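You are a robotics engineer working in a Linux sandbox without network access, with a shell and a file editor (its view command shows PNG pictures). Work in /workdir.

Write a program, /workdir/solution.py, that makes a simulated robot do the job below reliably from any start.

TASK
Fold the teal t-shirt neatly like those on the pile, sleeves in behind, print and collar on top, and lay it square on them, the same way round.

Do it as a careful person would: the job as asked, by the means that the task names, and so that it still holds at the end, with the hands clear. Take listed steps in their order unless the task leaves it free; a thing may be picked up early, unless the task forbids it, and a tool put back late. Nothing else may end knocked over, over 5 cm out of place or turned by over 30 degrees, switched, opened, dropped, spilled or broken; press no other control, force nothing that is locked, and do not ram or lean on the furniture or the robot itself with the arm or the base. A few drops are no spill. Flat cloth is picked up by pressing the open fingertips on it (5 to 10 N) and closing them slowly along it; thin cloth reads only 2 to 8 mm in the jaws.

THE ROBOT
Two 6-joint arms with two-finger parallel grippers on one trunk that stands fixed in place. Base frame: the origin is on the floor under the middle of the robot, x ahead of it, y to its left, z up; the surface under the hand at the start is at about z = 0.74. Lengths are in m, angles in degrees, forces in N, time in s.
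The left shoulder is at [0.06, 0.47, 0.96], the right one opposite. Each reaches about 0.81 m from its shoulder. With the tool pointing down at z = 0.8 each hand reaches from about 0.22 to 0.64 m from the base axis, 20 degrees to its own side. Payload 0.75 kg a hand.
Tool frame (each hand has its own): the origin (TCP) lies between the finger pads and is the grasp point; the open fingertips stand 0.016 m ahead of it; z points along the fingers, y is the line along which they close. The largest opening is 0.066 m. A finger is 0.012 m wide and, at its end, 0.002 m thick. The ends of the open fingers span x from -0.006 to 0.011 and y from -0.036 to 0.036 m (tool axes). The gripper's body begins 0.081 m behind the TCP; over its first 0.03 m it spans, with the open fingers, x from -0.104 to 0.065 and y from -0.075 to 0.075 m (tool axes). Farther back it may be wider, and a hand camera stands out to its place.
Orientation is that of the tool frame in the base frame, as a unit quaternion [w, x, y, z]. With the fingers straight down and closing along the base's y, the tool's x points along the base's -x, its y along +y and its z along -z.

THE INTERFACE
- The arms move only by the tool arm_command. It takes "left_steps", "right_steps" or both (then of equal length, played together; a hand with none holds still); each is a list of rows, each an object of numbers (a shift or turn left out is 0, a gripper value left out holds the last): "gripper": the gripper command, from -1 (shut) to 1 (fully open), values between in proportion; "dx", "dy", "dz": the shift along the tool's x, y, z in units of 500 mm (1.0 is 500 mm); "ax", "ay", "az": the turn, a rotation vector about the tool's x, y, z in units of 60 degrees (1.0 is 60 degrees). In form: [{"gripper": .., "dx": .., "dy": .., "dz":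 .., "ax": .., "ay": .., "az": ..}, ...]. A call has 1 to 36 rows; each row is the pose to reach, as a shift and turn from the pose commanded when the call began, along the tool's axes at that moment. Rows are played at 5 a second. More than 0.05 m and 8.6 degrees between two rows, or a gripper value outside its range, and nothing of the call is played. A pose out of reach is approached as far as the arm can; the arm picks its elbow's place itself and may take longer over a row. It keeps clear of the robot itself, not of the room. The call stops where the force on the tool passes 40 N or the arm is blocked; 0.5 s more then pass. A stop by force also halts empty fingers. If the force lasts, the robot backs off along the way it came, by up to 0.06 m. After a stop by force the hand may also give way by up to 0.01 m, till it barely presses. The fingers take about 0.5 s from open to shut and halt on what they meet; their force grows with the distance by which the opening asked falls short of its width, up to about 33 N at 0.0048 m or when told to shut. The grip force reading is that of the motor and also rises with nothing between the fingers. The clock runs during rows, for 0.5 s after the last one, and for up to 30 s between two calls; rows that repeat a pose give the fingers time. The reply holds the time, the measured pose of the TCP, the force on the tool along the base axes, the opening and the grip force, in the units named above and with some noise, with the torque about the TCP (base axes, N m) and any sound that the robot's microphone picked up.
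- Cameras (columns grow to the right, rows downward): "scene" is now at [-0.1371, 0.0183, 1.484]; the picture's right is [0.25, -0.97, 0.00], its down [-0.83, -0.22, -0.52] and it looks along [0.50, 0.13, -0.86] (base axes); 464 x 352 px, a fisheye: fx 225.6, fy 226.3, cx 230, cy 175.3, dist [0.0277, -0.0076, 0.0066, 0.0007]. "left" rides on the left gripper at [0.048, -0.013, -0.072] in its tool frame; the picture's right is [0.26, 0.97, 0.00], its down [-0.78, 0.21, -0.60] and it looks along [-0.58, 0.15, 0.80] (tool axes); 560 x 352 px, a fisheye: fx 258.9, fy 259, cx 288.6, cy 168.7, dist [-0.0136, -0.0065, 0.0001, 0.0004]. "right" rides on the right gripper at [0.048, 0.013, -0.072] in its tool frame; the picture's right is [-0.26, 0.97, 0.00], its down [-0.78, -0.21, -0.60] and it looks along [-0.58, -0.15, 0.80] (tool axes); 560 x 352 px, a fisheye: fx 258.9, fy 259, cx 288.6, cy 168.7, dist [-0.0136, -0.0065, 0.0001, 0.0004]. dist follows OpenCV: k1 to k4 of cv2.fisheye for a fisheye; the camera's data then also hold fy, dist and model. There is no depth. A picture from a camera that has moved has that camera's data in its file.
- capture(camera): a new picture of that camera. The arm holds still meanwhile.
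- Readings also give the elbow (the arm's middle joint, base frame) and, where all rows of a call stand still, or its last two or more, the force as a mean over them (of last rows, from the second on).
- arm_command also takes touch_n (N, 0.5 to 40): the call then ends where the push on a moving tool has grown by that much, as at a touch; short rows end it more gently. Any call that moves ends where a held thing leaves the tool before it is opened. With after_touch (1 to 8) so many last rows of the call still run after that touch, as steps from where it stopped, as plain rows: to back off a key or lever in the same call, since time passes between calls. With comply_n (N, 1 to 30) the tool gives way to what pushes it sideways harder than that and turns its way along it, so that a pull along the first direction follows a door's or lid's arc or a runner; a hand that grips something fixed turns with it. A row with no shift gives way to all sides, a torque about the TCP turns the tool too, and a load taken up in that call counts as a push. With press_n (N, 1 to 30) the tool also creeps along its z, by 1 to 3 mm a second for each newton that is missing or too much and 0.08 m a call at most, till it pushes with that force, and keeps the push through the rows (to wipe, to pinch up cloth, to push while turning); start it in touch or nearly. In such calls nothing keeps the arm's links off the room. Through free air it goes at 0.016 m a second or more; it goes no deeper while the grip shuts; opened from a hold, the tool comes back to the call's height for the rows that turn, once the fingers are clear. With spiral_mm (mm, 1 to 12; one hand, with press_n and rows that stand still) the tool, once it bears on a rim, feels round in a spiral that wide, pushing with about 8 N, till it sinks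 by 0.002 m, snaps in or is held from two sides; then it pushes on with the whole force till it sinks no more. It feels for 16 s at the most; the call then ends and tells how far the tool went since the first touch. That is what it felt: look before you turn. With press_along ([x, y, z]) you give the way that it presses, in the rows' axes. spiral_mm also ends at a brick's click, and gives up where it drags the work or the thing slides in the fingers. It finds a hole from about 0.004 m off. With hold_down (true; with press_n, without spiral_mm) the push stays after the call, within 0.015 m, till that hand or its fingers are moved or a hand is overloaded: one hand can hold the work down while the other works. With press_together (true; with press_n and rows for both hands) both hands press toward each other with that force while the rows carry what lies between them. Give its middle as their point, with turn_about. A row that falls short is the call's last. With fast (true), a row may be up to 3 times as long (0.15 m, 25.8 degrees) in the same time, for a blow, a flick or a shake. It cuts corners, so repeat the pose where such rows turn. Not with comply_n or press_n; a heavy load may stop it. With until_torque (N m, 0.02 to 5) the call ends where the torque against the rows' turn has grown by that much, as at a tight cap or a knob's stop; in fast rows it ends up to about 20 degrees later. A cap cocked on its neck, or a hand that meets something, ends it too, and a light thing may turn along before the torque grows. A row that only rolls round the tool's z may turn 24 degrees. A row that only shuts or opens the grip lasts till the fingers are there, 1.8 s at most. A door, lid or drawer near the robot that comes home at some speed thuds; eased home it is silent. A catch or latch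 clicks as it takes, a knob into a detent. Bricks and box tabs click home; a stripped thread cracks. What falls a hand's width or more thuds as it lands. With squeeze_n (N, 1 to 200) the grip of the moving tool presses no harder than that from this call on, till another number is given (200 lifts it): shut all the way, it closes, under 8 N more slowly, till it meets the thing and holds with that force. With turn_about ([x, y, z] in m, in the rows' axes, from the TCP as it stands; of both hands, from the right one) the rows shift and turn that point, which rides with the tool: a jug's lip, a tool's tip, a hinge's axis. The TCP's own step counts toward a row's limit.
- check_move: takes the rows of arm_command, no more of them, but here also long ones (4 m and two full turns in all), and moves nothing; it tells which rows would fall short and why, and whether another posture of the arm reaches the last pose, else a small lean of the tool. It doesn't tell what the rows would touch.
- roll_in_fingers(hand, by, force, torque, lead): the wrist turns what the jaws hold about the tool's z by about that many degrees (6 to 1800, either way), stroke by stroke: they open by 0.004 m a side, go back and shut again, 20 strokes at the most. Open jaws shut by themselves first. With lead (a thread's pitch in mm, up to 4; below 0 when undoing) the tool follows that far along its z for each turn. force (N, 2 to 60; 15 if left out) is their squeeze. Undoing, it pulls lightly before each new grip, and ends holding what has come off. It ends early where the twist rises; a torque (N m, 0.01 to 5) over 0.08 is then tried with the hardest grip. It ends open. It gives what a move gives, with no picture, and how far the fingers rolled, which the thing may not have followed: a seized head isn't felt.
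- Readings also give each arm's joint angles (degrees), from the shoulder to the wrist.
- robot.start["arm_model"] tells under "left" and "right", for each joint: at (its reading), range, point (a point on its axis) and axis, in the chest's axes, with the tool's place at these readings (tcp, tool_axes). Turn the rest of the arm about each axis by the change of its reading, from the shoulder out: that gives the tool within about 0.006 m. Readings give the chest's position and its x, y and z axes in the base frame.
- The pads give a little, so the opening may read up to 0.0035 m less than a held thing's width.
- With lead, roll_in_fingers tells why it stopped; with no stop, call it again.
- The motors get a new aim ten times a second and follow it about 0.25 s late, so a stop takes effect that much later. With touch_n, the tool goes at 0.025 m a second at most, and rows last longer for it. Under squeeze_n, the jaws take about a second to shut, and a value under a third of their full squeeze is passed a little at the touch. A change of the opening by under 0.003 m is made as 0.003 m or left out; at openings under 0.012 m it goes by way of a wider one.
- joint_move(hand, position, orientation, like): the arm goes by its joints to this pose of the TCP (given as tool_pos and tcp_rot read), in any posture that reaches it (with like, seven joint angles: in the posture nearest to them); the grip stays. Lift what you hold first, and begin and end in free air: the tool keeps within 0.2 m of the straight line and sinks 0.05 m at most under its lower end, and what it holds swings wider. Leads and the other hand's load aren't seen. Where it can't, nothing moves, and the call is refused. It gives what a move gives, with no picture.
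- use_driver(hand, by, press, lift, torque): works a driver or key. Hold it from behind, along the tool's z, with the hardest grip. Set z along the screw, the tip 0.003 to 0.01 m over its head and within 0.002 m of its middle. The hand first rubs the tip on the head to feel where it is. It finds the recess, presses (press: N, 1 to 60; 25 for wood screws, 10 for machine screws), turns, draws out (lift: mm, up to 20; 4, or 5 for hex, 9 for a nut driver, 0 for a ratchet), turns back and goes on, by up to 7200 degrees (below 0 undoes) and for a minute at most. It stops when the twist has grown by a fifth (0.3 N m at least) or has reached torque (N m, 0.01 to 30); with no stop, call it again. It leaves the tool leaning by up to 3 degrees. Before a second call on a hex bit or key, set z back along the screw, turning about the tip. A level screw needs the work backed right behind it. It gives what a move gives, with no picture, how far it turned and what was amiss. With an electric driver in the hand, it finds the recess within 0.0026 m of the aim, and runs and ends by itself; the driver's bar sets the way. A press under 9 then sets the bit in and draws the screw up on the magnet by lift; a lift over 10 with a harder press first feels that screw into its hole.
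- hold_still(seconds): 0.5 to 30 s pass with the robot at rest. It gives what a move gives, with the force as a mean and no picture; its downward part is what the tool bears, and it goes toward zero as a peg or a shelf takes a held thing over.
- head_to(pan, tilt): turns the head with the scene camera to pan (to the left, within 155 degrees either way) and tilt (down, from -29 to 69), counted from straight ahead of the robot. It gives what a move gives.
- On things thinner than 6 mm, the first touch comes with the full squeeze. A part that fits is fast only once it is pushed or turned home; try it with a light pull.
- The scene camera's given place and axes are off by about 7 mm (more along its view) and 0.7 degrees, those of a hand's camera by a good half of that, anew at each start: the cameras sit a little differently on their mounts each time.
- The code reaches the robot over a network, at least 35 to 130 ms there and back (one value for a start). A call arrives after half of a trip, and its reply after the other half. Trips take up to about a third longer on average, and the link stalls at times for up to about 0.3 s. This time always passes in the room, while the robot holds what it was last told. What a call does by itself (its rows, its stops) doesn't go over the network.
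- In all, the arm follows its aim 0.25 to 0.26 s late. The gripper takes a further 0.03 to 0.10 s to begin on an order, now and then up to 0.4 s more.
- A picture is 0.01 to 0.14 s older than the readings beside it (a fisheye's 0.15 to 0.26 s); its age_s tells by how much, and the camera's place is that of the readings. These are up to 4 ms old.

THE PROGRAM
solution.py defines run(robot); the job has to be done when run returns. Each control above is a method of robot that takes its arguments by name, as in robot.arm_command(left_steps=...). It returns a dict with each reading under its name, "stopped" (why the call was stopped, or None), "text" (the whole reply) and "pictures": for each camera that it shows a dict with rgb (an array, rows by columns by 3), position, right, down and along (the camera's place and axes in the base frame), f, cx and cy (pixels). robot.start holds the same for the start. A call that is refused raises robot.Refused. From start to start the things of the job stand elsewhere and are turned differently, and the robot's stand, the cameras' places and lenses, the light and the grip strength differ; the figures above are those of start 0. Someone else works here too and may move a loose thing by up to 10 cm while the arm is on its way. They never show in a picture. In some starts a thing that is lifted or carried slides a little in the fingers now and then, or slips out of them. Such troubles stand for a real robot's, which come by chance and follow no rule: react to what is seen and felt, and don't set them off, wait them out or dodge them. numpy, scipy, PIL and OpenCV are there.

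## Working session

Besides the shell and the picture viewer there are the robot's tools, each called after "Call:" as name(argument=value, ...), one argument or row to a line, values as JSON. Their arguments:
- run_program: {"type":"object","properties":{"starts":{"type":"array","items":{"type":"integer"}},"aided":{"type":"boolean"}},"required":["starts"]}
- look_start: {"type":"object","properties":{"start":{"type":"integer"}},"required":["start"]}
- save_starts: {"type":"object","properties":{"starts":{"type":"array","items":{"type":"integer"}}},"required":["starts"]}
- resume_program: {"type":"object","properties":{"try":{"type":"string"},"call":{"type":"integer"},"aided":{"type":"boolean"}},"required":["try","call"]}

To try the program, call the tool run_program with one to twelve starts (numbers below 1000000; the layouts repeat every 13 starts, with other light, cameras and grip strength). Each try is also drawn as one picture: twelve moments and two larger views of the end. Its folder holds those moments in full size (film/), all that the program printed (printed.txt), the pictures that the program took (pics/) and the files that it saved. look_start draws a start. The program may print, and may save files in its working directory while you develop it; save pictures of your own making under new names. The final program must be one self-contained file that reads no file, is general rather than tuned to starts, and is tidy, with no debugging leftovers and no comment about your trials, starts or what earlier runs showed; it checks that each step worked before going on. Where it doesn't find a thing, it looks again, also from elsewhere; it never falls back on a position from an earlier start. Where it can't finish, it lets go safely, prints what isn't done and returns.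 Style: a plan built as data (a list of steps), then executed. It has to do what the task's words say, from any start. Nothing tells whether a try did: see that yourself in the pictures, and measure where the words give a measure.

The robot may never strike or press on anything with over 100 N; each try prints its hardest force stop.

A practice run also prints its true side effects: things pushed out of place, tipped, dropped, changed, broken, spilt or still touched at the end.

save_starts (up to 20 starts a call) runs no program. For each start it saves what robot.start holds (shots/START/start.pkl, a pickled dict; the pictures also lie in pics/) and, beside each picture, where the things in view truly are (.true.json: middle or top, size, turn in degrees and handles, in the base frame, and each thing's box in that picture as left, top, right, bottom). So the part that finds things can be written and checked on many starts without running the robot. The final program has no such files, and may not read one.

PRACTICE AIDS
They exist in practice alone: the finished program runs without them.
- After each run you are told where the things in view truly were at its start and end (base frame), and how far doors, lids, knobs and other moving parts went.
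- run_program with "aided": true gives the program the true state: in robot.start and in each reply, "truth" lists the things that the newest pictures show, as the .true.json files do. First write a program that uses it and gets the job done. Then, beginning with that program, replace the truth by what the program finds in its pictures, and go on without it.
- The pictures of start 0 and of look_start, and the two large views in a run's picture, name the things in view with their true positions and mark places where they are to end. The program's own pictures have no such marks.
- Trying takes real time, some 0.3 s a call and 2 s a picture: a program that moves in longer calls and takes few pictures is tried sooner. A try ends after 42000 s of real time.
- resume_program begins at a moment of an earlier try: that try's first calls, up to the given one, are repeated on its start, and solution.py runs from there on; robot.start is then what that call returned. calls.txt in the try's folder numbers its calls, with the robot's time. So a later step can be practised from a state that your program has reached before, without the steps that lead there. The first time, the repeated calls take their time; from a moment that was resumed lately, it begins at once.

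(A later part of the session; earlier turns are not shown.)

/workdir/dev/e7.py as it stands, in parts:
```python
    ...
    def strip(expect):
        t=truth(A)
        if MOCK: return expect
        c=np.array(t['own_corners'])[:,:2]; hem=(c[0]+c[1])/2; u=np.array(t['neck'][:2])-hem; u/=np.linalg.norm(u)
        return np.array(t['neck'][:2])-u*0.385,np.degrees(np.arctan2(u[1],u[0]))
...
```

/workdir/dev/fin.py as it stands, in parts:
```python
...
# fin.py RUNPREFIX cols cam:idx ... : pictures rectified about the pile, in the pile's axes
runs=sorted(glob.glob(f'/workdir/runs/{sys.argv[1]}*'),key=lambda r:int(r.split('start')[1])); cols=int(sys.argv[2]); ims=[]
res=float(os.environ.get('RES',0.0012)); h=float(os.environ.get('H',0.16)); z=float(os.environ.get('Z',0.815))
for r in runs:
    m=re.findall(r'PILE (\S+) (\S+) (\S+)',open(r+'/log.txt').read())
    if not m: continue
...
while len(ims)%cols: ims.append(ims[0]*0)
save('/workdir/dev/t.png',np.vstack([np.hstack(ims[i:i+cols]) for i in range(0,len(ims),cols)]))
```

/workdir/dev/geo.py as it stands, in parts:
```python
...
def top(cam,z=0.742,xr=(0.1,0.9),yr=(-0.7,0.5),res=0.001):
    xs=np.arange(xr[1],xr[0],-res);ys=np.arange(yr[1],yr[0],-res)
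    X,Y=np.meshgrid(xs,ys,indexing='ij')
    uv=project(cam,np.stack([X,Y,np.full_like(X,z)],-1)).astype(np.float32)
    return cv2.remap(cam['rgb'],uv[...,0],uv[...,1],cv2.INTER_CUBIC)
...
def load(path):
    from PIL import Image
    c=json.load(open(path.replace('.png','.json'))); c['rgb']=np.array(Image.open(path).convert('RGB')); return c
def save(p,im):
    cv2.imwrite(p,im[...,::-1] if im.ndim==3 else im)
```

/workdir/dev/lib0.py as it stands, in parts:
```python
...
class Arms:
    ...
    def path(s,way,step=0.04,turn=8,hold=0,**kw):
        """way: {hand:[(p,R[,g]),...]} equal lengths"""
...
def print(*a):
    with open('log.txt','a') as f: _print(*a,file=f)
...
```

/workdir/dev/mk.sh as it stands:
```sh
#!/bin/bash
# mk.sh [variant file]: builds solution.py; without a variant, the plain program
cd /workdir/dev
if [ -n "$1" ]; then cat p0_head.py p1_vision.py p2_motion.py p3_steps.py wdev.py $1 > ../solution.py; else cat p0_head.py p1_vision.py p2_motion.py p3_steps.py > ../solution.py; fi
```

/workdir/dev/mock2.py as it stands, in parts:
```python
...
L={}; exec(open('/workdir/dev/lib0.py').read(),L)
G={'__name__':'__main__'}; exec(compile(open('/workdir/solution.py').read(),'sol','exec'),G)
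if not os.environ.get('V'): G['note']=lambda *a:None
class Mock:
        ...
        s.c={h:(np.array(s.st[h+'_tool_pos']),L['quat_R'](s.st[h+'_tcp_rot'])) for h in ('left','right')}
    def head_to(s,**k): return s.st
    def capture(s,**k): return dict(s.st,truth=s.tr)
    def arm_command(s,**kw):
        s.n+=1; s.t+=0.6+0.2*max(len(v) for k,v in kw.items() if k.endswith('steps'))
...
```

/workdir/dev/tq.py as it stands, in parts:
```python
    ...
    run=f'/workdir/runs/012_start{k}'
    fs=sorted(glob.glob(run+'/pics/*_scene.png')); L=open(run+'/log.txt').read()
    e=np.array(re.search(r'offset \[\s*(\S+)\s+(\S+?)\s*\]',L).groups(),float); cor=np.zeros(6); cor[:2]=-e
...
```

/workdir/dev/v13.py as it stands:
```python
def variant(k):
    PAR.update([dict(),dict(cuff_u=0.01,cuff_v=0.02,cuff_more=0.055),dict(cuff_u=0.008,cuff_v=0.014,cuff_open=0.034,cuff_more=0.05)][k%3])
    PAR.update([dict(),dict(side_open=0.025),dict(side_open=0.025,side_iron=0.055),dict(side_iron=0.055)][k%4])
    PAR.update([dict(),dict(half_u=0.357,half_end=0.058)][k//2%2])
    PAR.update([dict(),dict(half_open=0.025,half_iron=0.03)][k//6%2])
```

```bash
cd /workdir/dev; python3 - <<'E'
s=open('wdev.py').read()
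s=s.replace('''    def head_to(s,**k):
        s.n['scene']+=1; return s.r.head_to(**k)
''','')
open('wdev.py','w').write(s)
E
echo "MOVED_AREA=1" >> v13.py; ./mk.sh v13.py; python3 mock2.py 0 | cut -c1-200
```

```text
The shirt lies folded on the pile.
0 time 97; 
```

Call:
run_program(
  starts=[52,53,54,55,56,57,58,59,61,62,63,64],
  aided=true,
)

```text
start 52: the program ran to its end; ended at 138 s after 75 calls; force stops 0; side effects: none; picture: runs/013_start52/film.png
truly, at the start (base frame, m): teal t-shirt middle [0.423, 0.035, 0.742], its own corners (two of the hem, then the upper outer ends) [[0.192, 0.142, 0.742], [0.252, -0.153, 0.742], [0.567, -0.171, 0.743], [0.476, 0.281, 0.743]], the middle of its top edge [0.599, 0.071, 0.742], 100% lying open; folded teal t-shirt middle [0.344, -0.401, 0.791], turned -78.0 degrees; folded teal t-shirt middle [0.343, -0.392, 0.77], turned -76.0 degrees; folded teal t-shirt middle [0.34, -0.399, 0.75], turned -79.0 degrees
truly, at the end (base frame, m): teal t-shirt middle [0.351, -0.393, 0.814], its own corners (two of the hem, then the upper outer ends) [[0.432, -0.352, 0.813], [0.427, -0.443, 0.802], [0.403, -0.401, 0.806], [0.394, -0.429, 0.827]], the middle of its top edge [0.437, -0.372, 0.822], 27% lying open; folded teal t-shirt middle [0.343, -0.403, 0.791], turned -78.0 degrees; folded teal t-shirt middle [0.343, -0.392, 0.77], turned -76.0 degrees; folded teal t-shirt middle [0.34, -0.399, 0.75], turned -79.0 degrees
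The shirt lies folded on the pile.

start 53: the program ran to its end; ended at 123 s after 74 calls; force stops 0; side effects: none; picture: runs/013_start53/film.png
truly, at the start (base frame, m): teal t-shirt middle [0.453, 0.061, 0.742], its own corners (two of the hem, then the upper outer ends) [[0.244, 0.206, 0.742], [0.252, -0.095, 0.742], [0.56, -0.166, 0.743], [0.547, 0.294, 0.743]], the middle of its top edge [0.633, 0.066, 0.742], 100% lying open; folded teal t-shirt middle [0.348, -0.386, 0.791], turned -84.0 degrees; folded teal t-shirt middle [0.348, -0.378, 0.77], turned -83.0 degrees; folded teal t-shirt middle [0.343, -0.385, 0.75], turned -86.0 degrees
truly, at the end (base frame, m): teal t-shirt middle [0.345, -0.38, 0.813], its own corners (two of the hem, then the upper outer ends) [[0.454, -0.334, 0.805], [0.441, -0.374, 0.817], [0.351, -0.387, 0.807], [0.357, -0.424, 0.815]], the middle of its top edge [0.39, -0.392, 0.828], 28% lying open; folded teal t-shirt middle [0.348, -0.386, 0.791], turned -84.0 degrees; folded teal t-shirt middle [0.348, -0.378, 0.77], turned -83.0 degrees; folded teal t-shirt middle [0.343, -0.385, 0.75], turned -86.0 degrees
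The shirt lies folded on the pile.

start 54: the program ran to its end; ended at 127 s after 70 calls; force stops 0; side effects: none; picture: runs/013_start54/film.png
truly, at the start (base frame, m): teal t-shirt middle [0.423, 0.016, 0.742], its own corners (two of the hem, then the upper outer ends) [[0.241, 0.195, 0.742], [0.198, -0.103, 0.742], [0.49, -0.226, 0.743], [0.555, 0.23, 0.743]], the middle of its top edge [0.601, -0.009, 0.742], 100% lying open; folded teal t-shirt middle [0.357, -0.362, 0.791], turned -79.0 degrees; folded teal t-shirt middle [0.357, -0.353, 0.77], turned -77.0 degrees; folded teal t-shirt middle [0.353, -0.361, 0.75], turned -80.0 degrees
truly, at the end (base frame, m): teal t-shirt middle [0.355, -0.342, 0.813], its own corners (two of the hem, then the upper outer ends) [[0.437, -0.302, 0.802], [0.451, -0.375, 0.806], [0.3, -0.399, 0.819], [0.388, -0.335, 0.806]], the middle of its top edge [0.446, -0.33, 0.812], 26% lying open; folded teal t-shirt middle [0.347, -0.375, 0.791], turned -78.0 degrees; folded teal t-shirt middle [0.357, -0.353, 0.77], turned -77.0 degrees; folded teal t-shirt middle [0.353, -0.361, 0.75], turned -80.0 degrees
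The shirt lies folded on the pile.

start 55: the program ran to its end; ended at 128 s after 73 calls; force stops 0; side effects: none; picture: runs/013_start55/film.png
truly, at the start (base frame, m): teal t-shirt middle [0.474, -0.041, 0.742], its own corners (two of the hem, then the upper outer ends) [[0.274, 0.117, 0.742], [0.263, -0.184, 0.742], [0.566, -0.275, 0.743], [0.583, 0.185, 0.743]], the middle of its top edge [0.654, -0.048, 0.742], 100% lying open; folded teal t-shirt middle [0.453, -0.484, 0.791], turned -112.0 degrees; folded teal t-shirt middle [0.453, -0.48, 0.77], turned -111.0 degrees; folded teal t-shirt middle [0.445, -0.484, 0.75], turned -114.0 degrees
truly, at the end (base frame, m): teal t-shirt middle [0.453, -0.446, 0.808], its own corners (two of the hem, then the upper outer ends) [[0.557, -0.443, 0.807], [0.548, -0.487, 0.815], [0.394, -0.493, 0.81], [0.48, -0.461, 0.806]], the middle of its top edge [0.537, -0.453, 0.813], 28% lying open; folded teal t-shirt middle [0.446, -0.49, 0.791], turned -109.0 degrees; folded teal t-shirt middle [0.453, -0.48, 0.77], turned -111.0 degrees; folded teal t-shirt middle [0.445, -0.484, 0.75], turned -114.0 degrees
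The shirt lies folded on the pile.

start 56: the program ran to its end; ended at 121 s after 71 calls; force stops 0; side effects: none; picture: runs/013_start56/film.png
truly, at the start (base frame, m): teal t-shirt middle [0.495, -0.087, 0.742], its own corners (two of the hem, then the upper outer ends) [[0.26, 0.01, 0.742], [0.332, -0.282, 0.742], [0.648, -0.286, 0.743], [0.538, 0.161, 0.743]], the middle of its top edge [0.67, -0.044, 0.742], 100% lying open; folded teal t-shirt middle [0.367, -0.467, 0.791], turned -102.0 degrees; folded teal t-shirt middle [0.367, -0.462, 0.77], turned -101.0 degrees; folded teal t-shirt middle [0.36, -0.467, 0.75], turned -104.0 degrees
truly, at the end (base frame, m): teal t-shirt middle [0.367, -0.473, 0.814], its own corners (two of the hem, then the upper outer ends) [[0.441, -0.478, 0.809], [0.437, -0.485, 0.814], [0.406, -0.465, 0.814], [0.385, -0.534, 0.826]], the middle of its top edge [0.454, -0.505, 0.804], 26% lying open; folded teal t-shirt middle [0.354, -0.472, 0.791], turned -103.0 degrees; folded teal t-shirt middle [0.367, -0.462, 0.77], turned -101.0 degrees; folded teal t-shirt middle [0.36, -0.467, 0.75], turned -104.0 degrees
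The shirt lies folded on the pile.

start 57: the program ran to its end; ended at 180 s after 129 calls; force stops 0; side effects: none; picture: runs/013_start57/film.png
truly, at the start (base frame, m): teal t-shirt middle [0.484, 0.015, 0.742], its own corners (two of the hem, then the upper outer ends) [[0.344, 0.227, 0.742], [0.24, -0.056, 0.743], [0.5, -0.236, 0.743], [0.658, 0.197, 0.743]], the middle of its top edge [0.654, -0.047, 0.742], 100% lying open; folded teal t-shirt middle [0.38, -0.409, 0.791], turned -60.0 degrees; folded teal t-shirt middle [0.376, -0.408, 0.77], turned -59.0 degrees; folded teal t-shirt middle [0.375, -0.414, 0.75], turned -61.0 degrees
truly, at the end (base frame, m): teal t-shirt middle [0.371, -0.391, 0.812], its own corners (two of the hem, then the upper outer ends) [[0.429, -0.308, 0.807], [0.438, -0.33, 0.817], [0.377, -0.473, 0.809], [0.425, -0.389, 0.818]], the middle of its top edge [0.444, -0.344, 0.819], 29% lying open; folded teal t-shirt middle [0.38, -0.409, 0.791], turned -60.0 degrees; folded teal t-shirt middle [0.376, -0.408, 0.77], turned -59.0 degrees; folded teal t-shirt middle [0.375, -0.414, 0.75], turned -61.0 degrees
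Could not lay it on the pile: the fingers do not catch the cloth. Trying again.
Could not lay it on the pile: the fingers do not catch the cloth. Trying again.
The shirt lies folded on the pile.

start 58: the program ran to its end; ended at 122 s after 71 calls; force stops 0; side effects: none; picture: runs/013_start58/film.png
truly, at the start (base frame, m): teal t-shirt middle [0.426, -0.061, 0.742], its own corners (two of the hem, then the upper outer ends) [[0.225, 0.095, 0.742], [0.216, -0.206, 0.742], [0.52, -0.294, 0.743], [0.534, 0.166, 0.743]], the middle of its top edge [0.606, -0.067, 0.742], 100% lying open; folded teal t-shirt middle [0.365, -0.437, 0.791], turned -110.0 degrees; folded teal t-shirt middle [0.365, -0.433, 0.77], turned -109.0 degrees; folded teal t-shirt middle [0.357, -0.437, 0.75], turned -111.0 degrees
truly, at the end (base frame, m): teal t-shirt middle [0.371, -0.43, 0.814], its own corners (two of the hem, then the upper outer ends) [[0.452, -0.431, 0.811], [0.424, -0.486, 0.816], [0.397, -0.49, 0.813], [0.392, -0.478, 0.826]], the middle of its top edge [0.46, -0.454, 0.805], 26% lying open; folded teal t-shirt middle [0.365, -0.437, 0.791], turned -110.0 degrees; folded teal t-shirt middle [0.365, -0.433, 0.77], turned -109.0 degrees; folded teal t-shirt middle [0.357, -0.437, 0.75], turned -111.0 degrees
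The shirt lies folded on the pile.

start 59: the program ran to its end; ended at 112 s after 67 calls; force stops 0; side effects: none; picture: runs/013_start59/film.png
truly, at the start (base frame, m): teal t-shirt middle [0.441, -0.047, 0.742], its own corners (two of the hem, then the upper outer ends) [[0.215, 0.069, 0.742], [0.262, -0.228, 0.742], [0.577, -0.259, 0.743], [0.504, 0.196, 0.743]], the middle of its top edge [0.619, -0.019, 0.742], 100% lying open; folded teal t-shirt middle [0.346, -0.446, 0.791], turned -72.0 degrees; folded teal t-shirt middle [0.344, -0.437, 0.77], turned -71.0 degrees; folded teal t-shirt middle [0.341, -0.445, 0.75], turned -73.0 degrees
truly, at the end (base frame, m): teal t-shirt middle [0.559, -0.018, 0.757], its own corners (two of the hem, then the upper outer ends) [[0.622, 0.003, 0.747], [0.609, -0.096, 0.753], [0.596, -0.03, 0.745], [0.59, -0.062, 0.756]], the middle of its top edge [0.576, -0.021, 0.772], 22% lying open; folded teal t-shirt middle [0.346, -0.446, 0.791], turned -72.0 degrees; folded teal t-shirt middle [0.344, -0.437, 0.77], turned -71.0 degrees; folded teal t-shirt middle [0.341, -0.445, 0.75], turned -73.0 degrees
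Could not fold it in half: a place is out of the left hand's reach. Trying again.
Could not fold it in half: a place is out of the right hand's reach. Trying again.
Could not fold it in half: a place is out of the right hand's reach. Trying again.
Stopped: a place is out of the right hand's reach. Not done: fold it in half; slide it up to the pile; lay it on the pile.

start 61: the program ran to its end; ended at 135 s after 73 calls; force stops 0; side effects: none; picture: runs/013_start61/film.png
truly, at the start (base frame, m): teal t-shirt middle [0.433, -0.076, 0.742], its own corners (two of the hem, then the upper outer ends) [[0.212, 0.051, 0.742], [0.246, -0.249, 0.742], [0.559, -0.293, 0.743], [0.507, 0.165, 0.743]], the middle of its top edge [0.612, -0.055, 0.742], 100% lying open; folded teal t-shirt middle [0.321, -0.411, 0.791], turned -86.0 degrees; folded teal t-shirt middle [0.321, -0.403, 0.77], turned -84.0 degrees; folded teal t-shirt middle [0.316, -0.411, 0.75], turned -87.0 degrees
truly, at the end (base frame, m): teal t-shirt middle [0.322, -0.413, 0.813], its own corners (two of the hem, then the upper outer ends) [[0.413, -0.397, 0.812], [0.414, -0.465, 0.818], [0.343, -0.451, 0.812], [0.349, -0.447, 0.826]], the middle of its top edge [0.403, -0.418, 0.81], 28% lying open; folded teal t-shirt middle [0.32, -0.411, 0.791], turned -86.0 degrees; folded teal t-shirt middle [0.321, -0.403, 0.77], turned -84.0 degrees; folded teal t-shirt middle [0.316, -0.411, 0.75], turned -87.0 degrees
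The shirt lies folded on the pile.

start 62: the program ran to its end; ended at 125 s after 67 calls; force stops 0; side effects: none; picture: runs/013_start62/film.png
truly, at the start (base frame, m): teal t-shirt middle [0.428, 0.04, 0.742], its own corners (two of the hem, then the upper outer ends) [[0.189, 0.127, 0.742], [0.275, -0.162, 0.742], [0.591, -0.152, 0.743], [0.46, 0.29, 0.743]], the middle of its top edge [0.601, 0.091, 0.742], 100% lying open; folded teal t-shirt middle [0.351, -0.337, 0.791], turned -114.0 degrees; folded teal t-shirt middle [0.35, -0.334, 0.77], turned -113.0 degrees; folded teal t-shirt middle [0.342, -0.337, 0.75], turned -116.0 degrees
truly, at the end (base frame, m): teal t-shirt middle [0.352, -0.337, 0.813], its own corners (two of the hem, then the upper outer ends) [[0.465, -0.352, 0.808], [0.437, -0.392, 0.82], [0.292, -0.371, 0.82], [0.366, -0.375, 0.814]], the middle of its top edge [0.424, -0.385, 0.822], 30% lying open; folded teal t-shirt middle [0.351, -0.337, 0.791], turned -114.0 degrees; folded teal t-shirt middle [0.35, -0.334, 0.77], turned -113.0 degrees; folded teal t-shirt middle [0.342, -0.337, 0.75], turned -116.0 degrees
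The shirt lies folded on the pile.

start 63: the program ran to its end; ended at 140 s after 75 calls; force stops 0; side effects: none; picture: runs/013_start63/film.png
truly, at the start (base frame, m): teal t-shirt middle [0.502, -0.089, 0.742], its own corners (two of the hem, then the upper outer ends) [[0.292, 0.056, 0.742], [0.301, -0.245, 0.742], [0.609, -0.316, 0.743], [0.596, 0.144, 0.743]], the middle of its top edge [0.682, -0.084, 0.742], 100% lying open; folded teal t-shirt middle [0.517, -0.494, 0.791], turned -90.0 degrees; folded teal t-shirt middle [0.518, -0.49, 0.77], turned -89.0 degrees; folded teal t-shirt middle [0.513, -0.496, 0.75], turned -92.0 degrees
truly, at the end (base frame, m): teal t-shirt middle [0.507, -0.485, 0.813], its own corners (two of the hem, then the upper outer ends) [[0.572, -0.462, 0.814], [0.581, -0.529, 0.814], [0.533, -0.441, 0.818], [0.546, -0.527, 0.824]], the middle of its top edge [0.602, -0.485, 0.798], 27% lying open; folded teal t-shirt middle [0.501, -0.506, 0.791], turned -90.0 degrees; folded teal t-shirt middle [0.518, -0.49, 0.77], turned -89.0 degrees; folded teal t-shirt middle [0.513, -0.496, 0.75], turned -92.0 degrees
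Could not turn the shirt sideways: a place is out of the left hand's reach. Trying again.
The shirt lies folded on the pile.

start 64: the program ran to its end; ended at 135 s after 81 calls; force stops 0; side effects: none; picture: runs/013_start64/film.png
truly, at the start (base frame, m): teal t-shirt middle [0.401, 0.07, 0.742], its own corners (two of the hem, then the upper outer ends) [[0.198, 0.224, 0.742], [0.194, -0.077, 0.742], [0.498, -0.162, 0.743], [0.505, 0.298, 0.743]], the middle of its top edge [0.581, 0.067, 0.742], 100% lying open; folded teal t-shirt middle [0.337, -0.327, 0.791], turned -72.0 degrees; folded teal t-shirt middle [0.335, -0.318, 0.77], turned -71.0 degrees; folded teal t-shirt middle [0.332, -0.326, 0.75], turned -73.0 degrees
truly, at the end (base frame, m): teal t-shirt middle [0.339, -0.323, 0.812], its own corners (two of the hem, then the upper outer ends) [[0.407, -0.268, 0.808], [0.411, -0.307, 0.812], [0.396, -0.315, 0.81], [0.385, -0.34, 0.818]], the middle of its top edge [0.426, -0.286, 0.812], 29% lying open; folded teal t-shirt middle [0.328, -0.34, 0.791], turned -73.0 degrees; folded teal t-shirt middle [0.335, -0.318, 0.77], turned -71.0 degrees; folded teal t-shirt middle [0.332, -0.326, 0.75], turned -73.0 degrees
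The shirt lies folded on the pile.
```

```bash
cd /workdir/dev; cat > st.py <<'E'
import sys,glob,os,re
from geo import *
# st.py RUN cols res step:tag[:n] ... : rectified scene pictures by step and tag (look, hover, held)
runs=sorted(glob.glob(f'/workdir/runs/{sys.argv[1]}*'),key=lambda r:int(r.split('start')[1])); cols=int(sys.argv[2]); res=float(sys.argv[3])
if os.environ.get('S'): runs=[r for r in runs if r.split('start')[1] in os.environ['S'].split(',')]
xr=tuple(map(float,os.environ.get('XR','0.24,0.68').split(','))); yr=tuple(map(float,os.environ.get('YR','-0.22,0.26').split(','))); z=float(os.environ.get('Z',0.748))
ims=[]
def pics(r):
    out=[]; step=None
    for l in open(r+'/log.txt'):
        if l.startswith('=='): step=l.split()[1]
        if l.startswith('PIC scene'): out.append((step,l.split()[3]))
    return list(zip(out,sorted(glob.glob(r+'/pics/*_scene.png'))[1:]))
if __name__=='__main__':
  for r in runs:
    P=pics(r)
    for spec in sys.argv[4:]:
        s,t,*n=spec.split(':'); fs=[f for k,f in P if k==(s,t)]
        if n and n[0]=='all': pass
        else: fs=fs[int(n[0]):][:1] if n else fs[-1:]
        for f in fs or [None]:
            if f is None: ims.append(None); continue
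            im=top(load(f),z,xr,yr,res); im=np.clip(im*(235/np.percentile(im,97)),0,255).astype(np.uint8)
            for x in np.arange(0,1,0.1):
                for y in np.arange(-0.7,0.6,0.1): cv2.circle(im,(int((yr[1]-y)/res),int((xr[1]-x)/res)),1,(255,0,0),-1)
            cv2.putText(im,r.split('start')[1]+' '+os.path.basename(f)[:3],(3,14),0,0.5,(120,0,0)); ims.append(im)
  z0=[i for i in ims if i is not None][0]*0; ims=[z0 if i is None else i for i in ims]
  while len(ims)%cols: ims.append(z0)
  save('/workdir/dev/t.png',np.vstack([np.hstack(ims[i:i+cols]) for i in range(0,len(ims),cols)]))
E
python3 st.py 013 6 0.0016 flip_over:look fold_side:look; cp t.png t2.png; RES=0.0009 H=0.15 python3 fin.py 013 4 right:1; cp t.png t3.png; for r in ../runs/013*; do echo ${r: -2} $(grep -h "^change" $r/log.txt | cut -d' ' -f2 | tr '\n' ' '); done
```

```text
52 0.0 0.0 0.0 0.0 0.0 1e-05 0.0
53 0.0 0.0 0.0 0.0 0.0 0.0 0.0
54 0.0 0.0 0.0 0.0 0.0 0.0 0.0
55 0.0 0.0 0.0 0.0 0.0 0.0 0.0
56 0.0 0.0 0.0 3e-05 0.0 0.0 0.0
57 0.0 0.0 0.0 0.0 0.0 0.0 0.0 0.0 0.0
58 0.0 0.0 0.0 8e-05 0.0 0.0 0.0
59 0.0 0.0 0.0 0.0 0.0
61 0.0 0.0 0.0 0.0 0.0 0.0 0.0
62 0.0 0.0 0.0 0.0 0.0 0.0 0.0
63 0.0 0.0 0.0 0.0 0.0 0.0 0.0
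64 0.0 0.0 0.0 0.0 0.0 0.0 0.0
```

View /workdir/dev/t2.png

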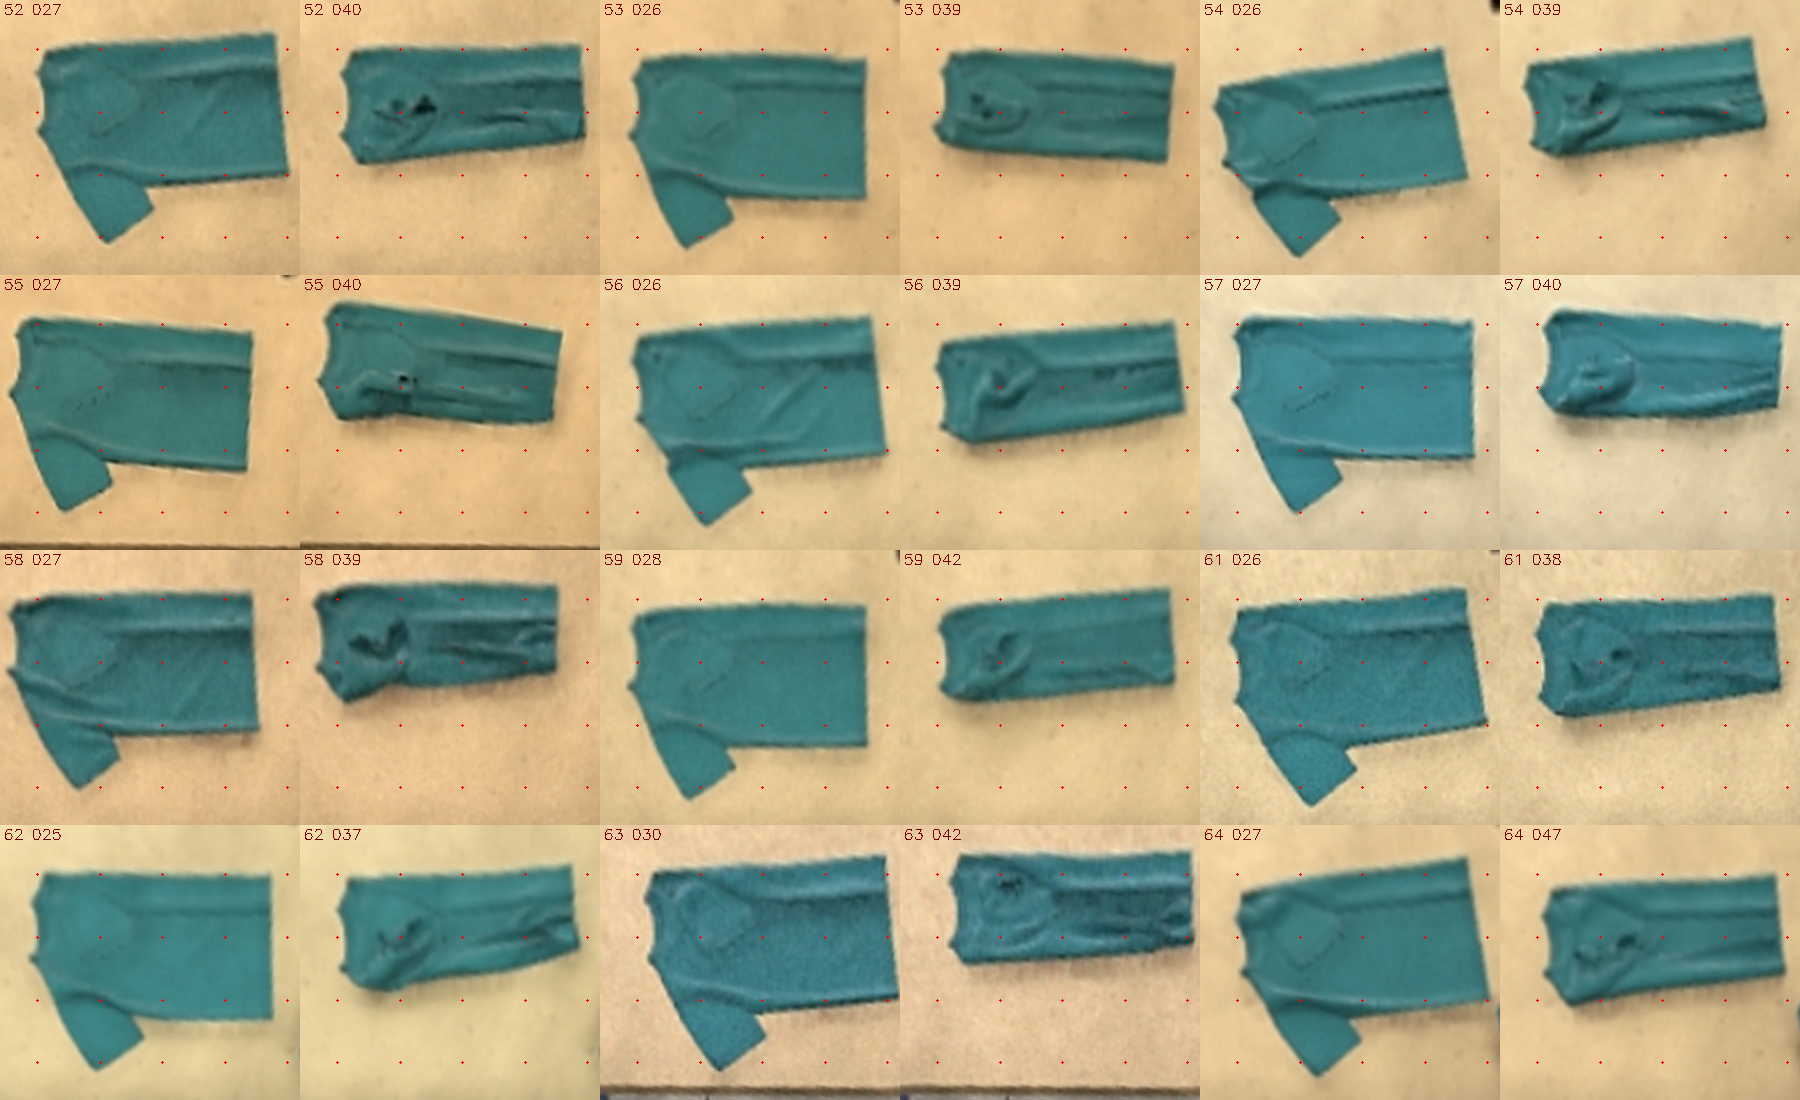

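View /workdir/dev/t3.png

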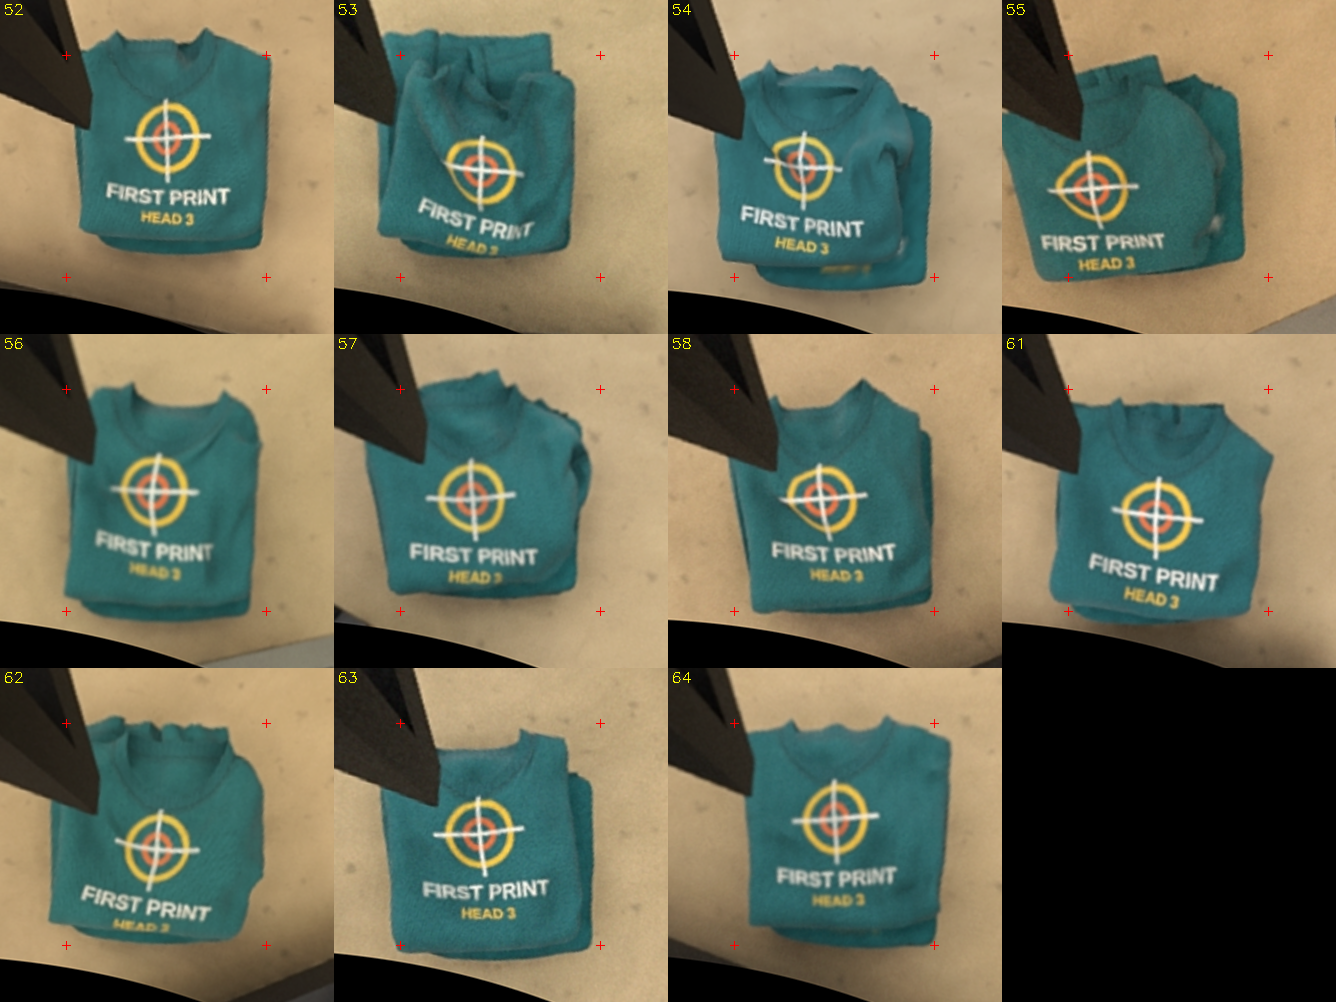

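```bash
cd /workdir/dev; cat > an.py <<'E'
import glob,re,sys,numpy as np
np.set_printoptions(suppress=True,linewidth=200)
def sections(r):
    L=open(r+'/log.txt').read(); return {s.split('\n')[0].strip():s for s in L.split('\n== ')[1:]}
def truth(s,i=-1):
    T=re.findall(r'TRUTH (\[\[.*?\]\]) (\[.*?\]) top (\S+)',s)[i]; return np.array(eval(T[0])),np.array(eval(T[1])),float(T[2])
def done(s):
    m=re.findall(r'DONE xy=\((\S+),(\S+)\) yaw=(\S+) l=(\S+) r=(\S+) fl=(\S+) fr=(\S+) len=(\S+)',s)
    return np.array(m[-1],float) if m else None
runs=lambda p:sorted(glob.glob('/workdir/runs/'+p+'*'),key=lambda r:int(r.split('start')[1]))
mm=lambda a:np.round(np.array(a)*1000).astype(int)
if __name__=='__main__':
  for r in runs(sys.argv[1]):
    S=sections(r); out=[r.split('start')[1]]
    for name in ('expect_flat_shirt','turn_shirt'):
        c,n,_=truth(S[name]); d=done(S[name]); ctr=((c[0]+c[1])/2+n)[:2]/2
        out+=[name[:4],'err',mm(d[:2]-ctr)]
    out+=['true',mm(ctr),d[2]]
    d=done(S['flip_over']); out+=['flip',mm(d[:2]),d[2],mm(d[[4,6]])]
    d=done(S['fold_side']); out+=['strip',mm(d[[3,5]]),mm(truth(S['fold_side'])[2]-.742)]
    for k in ('turn_strip','fold_half','bring_to_pile'):
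        d=done(S.get(k,''))
        if d is not None: out+=[k[:6],mm(d[:2]),d[2],mm(d[[3,5 if k=='turn_strip' else 7]])]
    print(*out)
E
python3 an.py 013; sed -n '/== turn_shirt/,/== flip/p' ../runs/013_start63/log.txt | cut -c1-200 | grep -v TOP
```

```text
52 expe err [20  4] turn err [4 4] true [459   2] 91.3 flip [521   3] 95.7 [81 32] strip [82 35] 44 turn_s [463  -6] 179.9 [81 36] fold_h [518  -8] 4.1 [ 81 188] bring_ [ 529 -152] 10.7 [ 86 187]
53 expe err [-2  3] turn err [-5  8] true [457  15] 88.9 flip [520  38] 92.0 [78 75] strip [74 -2] 35 turn_s [459   6] 178.2 [77  3] fold_h [514   2] -1.9 [ 78 189] bring_ [ 552 -140] 7.1 [ 82 188]
54 expe err [-20   9] turn err [8 3] true [466  44] 94.2 flip [539  31] 98.3 [ 55 -23] strip [73 13] 33 turn_s [455  -2] 181.7 [74  7] fold_h [494  -7] 7.6 [ 83 187] bring_ [ 542 -106] 12.9 [ 82 185]
55 expe err [-4 15] turn err [ 1 -4] true [486  27] 85.8 flip [534  28] 84.6 [ 66 -19] strip [82 38] 45 turn_s [427   3] 178.5 [79  8] fold_h [502   1] -9.8 [ 85 169] bring_ [ 707 -377] -27.9 [ 85 166]
56 expe err [1 0] turn err [5 1] true [457  18] 92.7 flip [527   6] 95.4 [75 21] strip [80 45] 38 turn_s [456  -9] 179.7 [77 28] fold_h [517 -12] 5.2 [ 77 188] bring_ [ 640 -338] -11.5 [ 76 186]
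57 expe err [11 -1] turn err [ 2 -5] true [470  14] 88.9 flip [525   9] 93.0 [72 66] strip [77 64] 46 turn_s [433  -5] 177.2 [75 35] fold_h [501 -23] -1.6 [ 88 174] bring_ [ 484 -125] 30.8 [ 93 177]
58 expe err [ 5 24] turn err [ 2 -1] true [489  22] 91.5 flip [537  19] 91.9 [73 23] strip [80 42] 40 turn_s [447  -2] 181.4 [78 24] fold_h [537  11] -9.3 [ 75 188] bring_ [ 648 -326] -16.5 [ 76 186]
59 expe err [-9 -9] turn err [-2 -5] true [448  28] 91.0 flip [528  24] 89.7 [ 74 -63] strip [76  5] 41 turn_s [474  -4] 176.2 [75  2]
61 expe err [5 6] turn err [ 2 -3] true [468  19] 92.9 flip [516   7] 100.3 [83 93] strip [84 46] 33 turn_s [446  -5] 181.1 [80 42] fold_h [542   1] -4.9 [ 83 167] bring_ [ 535 -205] 7.6 [ 85 177]
62 expe err [15  9] turn err [3 1] true [464   5] 88.5 flip [522   9] 92.3 [68 51] strip [78 78] 37 turn_s [450  -2] 178.3 [80 51] fold_h [542  -4] -6.7 [ 84 187] bring_ [ 636 -244] -22.1 [ 84 185]
63 expe err [23 -9] turn err [ 4 -3] true [453   8] 92.5 flip [520  -7] 95.6 [84 29] strip [81 23] 33 turn_s [455 -10] 181.8 [79 14] fold_h [558  -9] 2.4 [ 79 188] bring_ [ 745 -305] -0.3 [ 84 186]
64 expe err [8 9] turn err [-1  4] true [466  13] 94.3 flip [525   0] 97.0 [ 78 -27] strip [85 31] 27 turn_s [465  -5] 183.6 [84 33] fold_h [518  -6] 2.3 [ 83 188] bring_ [495 -61] 17.3 [ 85 187]
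== turn_shirt
EXC slide a place is out of the left hand's reach
 t=5.5 l aim=[0.36 0.31] h=0.150 err=[ 1 -4 -3] Fz=-1.9 w=0.04
 t=6.7 r aim=[ 0.33 -0.52] h=0.200 err=[-1  6  0] Fz=2.6 w=0.04
 t=7.7 l aim=[0.36 0.31] h=0.150 err=[ 0 -4 -3] Fz=-1.2 w=0.04 r aim=[ 0.33 -0.52] h=0.200 err=[-1  6  0] Fz=0.9 w=0.04
PIC scene 2 look
TRUTH [[0.292, 0.056, 0.742], [0.301, -0.245, 0.742], [0.609, -0.316, 0.743], [0.596, 0.144, 0.743]] [0.682, -0.084, 0.742] top 0.749
fit xy=(0.506,-0.098) yaw=1.1 l=0.300 r=0.300 fl=0.000 fr=0.000 len=0.385 [0.9868 0.    ]
 t=11.1 l aim=[0.581 0.025] h=0.020 err=[ 2 -1  2] Fz=5.2 w=0.04 r aim=[ 0.415 -0.19 ] h=0.020 err=[7 3 4] Fz=2.7 w=0.04
PIC scene 3 hover
TRUTH [[0.292, 0.056, 0.742], [0.301, -0.245, 0.742], [0.609, -0.316, 0.743], [0.596, 0.144, 0.743]] [0.682, -0.084, 0.742] top 0.749
change 0.0
 t=12.3 l aim=[0.579 0.026] h=-0.002 err=[ 4 -1  7] Fz=8.3 w=0.0399 r aim=[ 0.409 -0.193] h=-0.002 err=[8 1 5] Fz=2.8 w=0.04
 t=13.1 l aim=[0.579 0.026] h=-0.003 err=[ 4 -1  8] Fz=6.2 w=0.04 r aim=[ 0.409 -0.193] h=-0.006 err=[8 2 8] Fz=6.8 w=0.0401
 t=14.0 l aim=[0.579 0.026] h=-0.006 err=[ 5 -2 11] Fz=8.3 w=0.0399 r aim=[ 0.409 -0.193] h=-0.006 err=[8 2 8] Fz=7.5 w=0.0401
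 t=19.2 l aim=[0.327 0.095] h=-0.004 err=[3 0 4] Fz=3.2 w=0.04 r aim=[ 0.56  -0.073] h=-0.004 err=[-3  7  8] Fz=7.3 w=0.0401
 t=20.4 l aim=[0.327 0.095] h=0.060 err=[  0   4 -10] Fz=-5.6 w=0.04 r aim=[ 0.56  -0.073] h=0.060 err=[ -7  -1 -19] Fz=-6.6 w=0.04
 t=26.1 l aim=[0.36 0.31] h=0.150 err=[ 0 -4 -3] Fz=-2.0 w=0.04 r aim=[ 0.4  -0.25] h=0.170 err=[ 0  5 -3] Fz=-0.8 w=0.04
PIC scene 4 look
TRUTH [[0.313, -0.189, 0.742], [0.612, -0.177, 0.742], [0.677, 0.132, 0.743], [0.226, 0.107, 0.723]] [0.443, 0.198, 0.742] top 0.747
fit xy=(0.472,0.001) yaw=92.2 l=0.300 r=0.300 fl=0.000 fr=0.000 len=0.385 [0.991 0.   ]
fit xy=(0.457,0.005) yaw=92.5 l=0.300 r=0.300 fl=0.000 fr=0.000 len=0.385 [0.993 0.   ]
DONE xy=(0.457,0.005) yaw=92.5 l=0.300 r=0.300 fl=0.000 fr=0.000 len=0.385 | pile xy=(0.521,-0.506) yaw=-2.0 l=0.085 r=0.085 fl=0.000 fr=0.000 len=0.180 cor [-0.015   0.0032]
== flip_over
```

```bash
cd /workdir/dev; XR=0.2,0.72 YR=-0.24,0.27 python3 st.py 013 6 0.0017 turn_shirt:look flip_over:held
```

```text
(no output)
```

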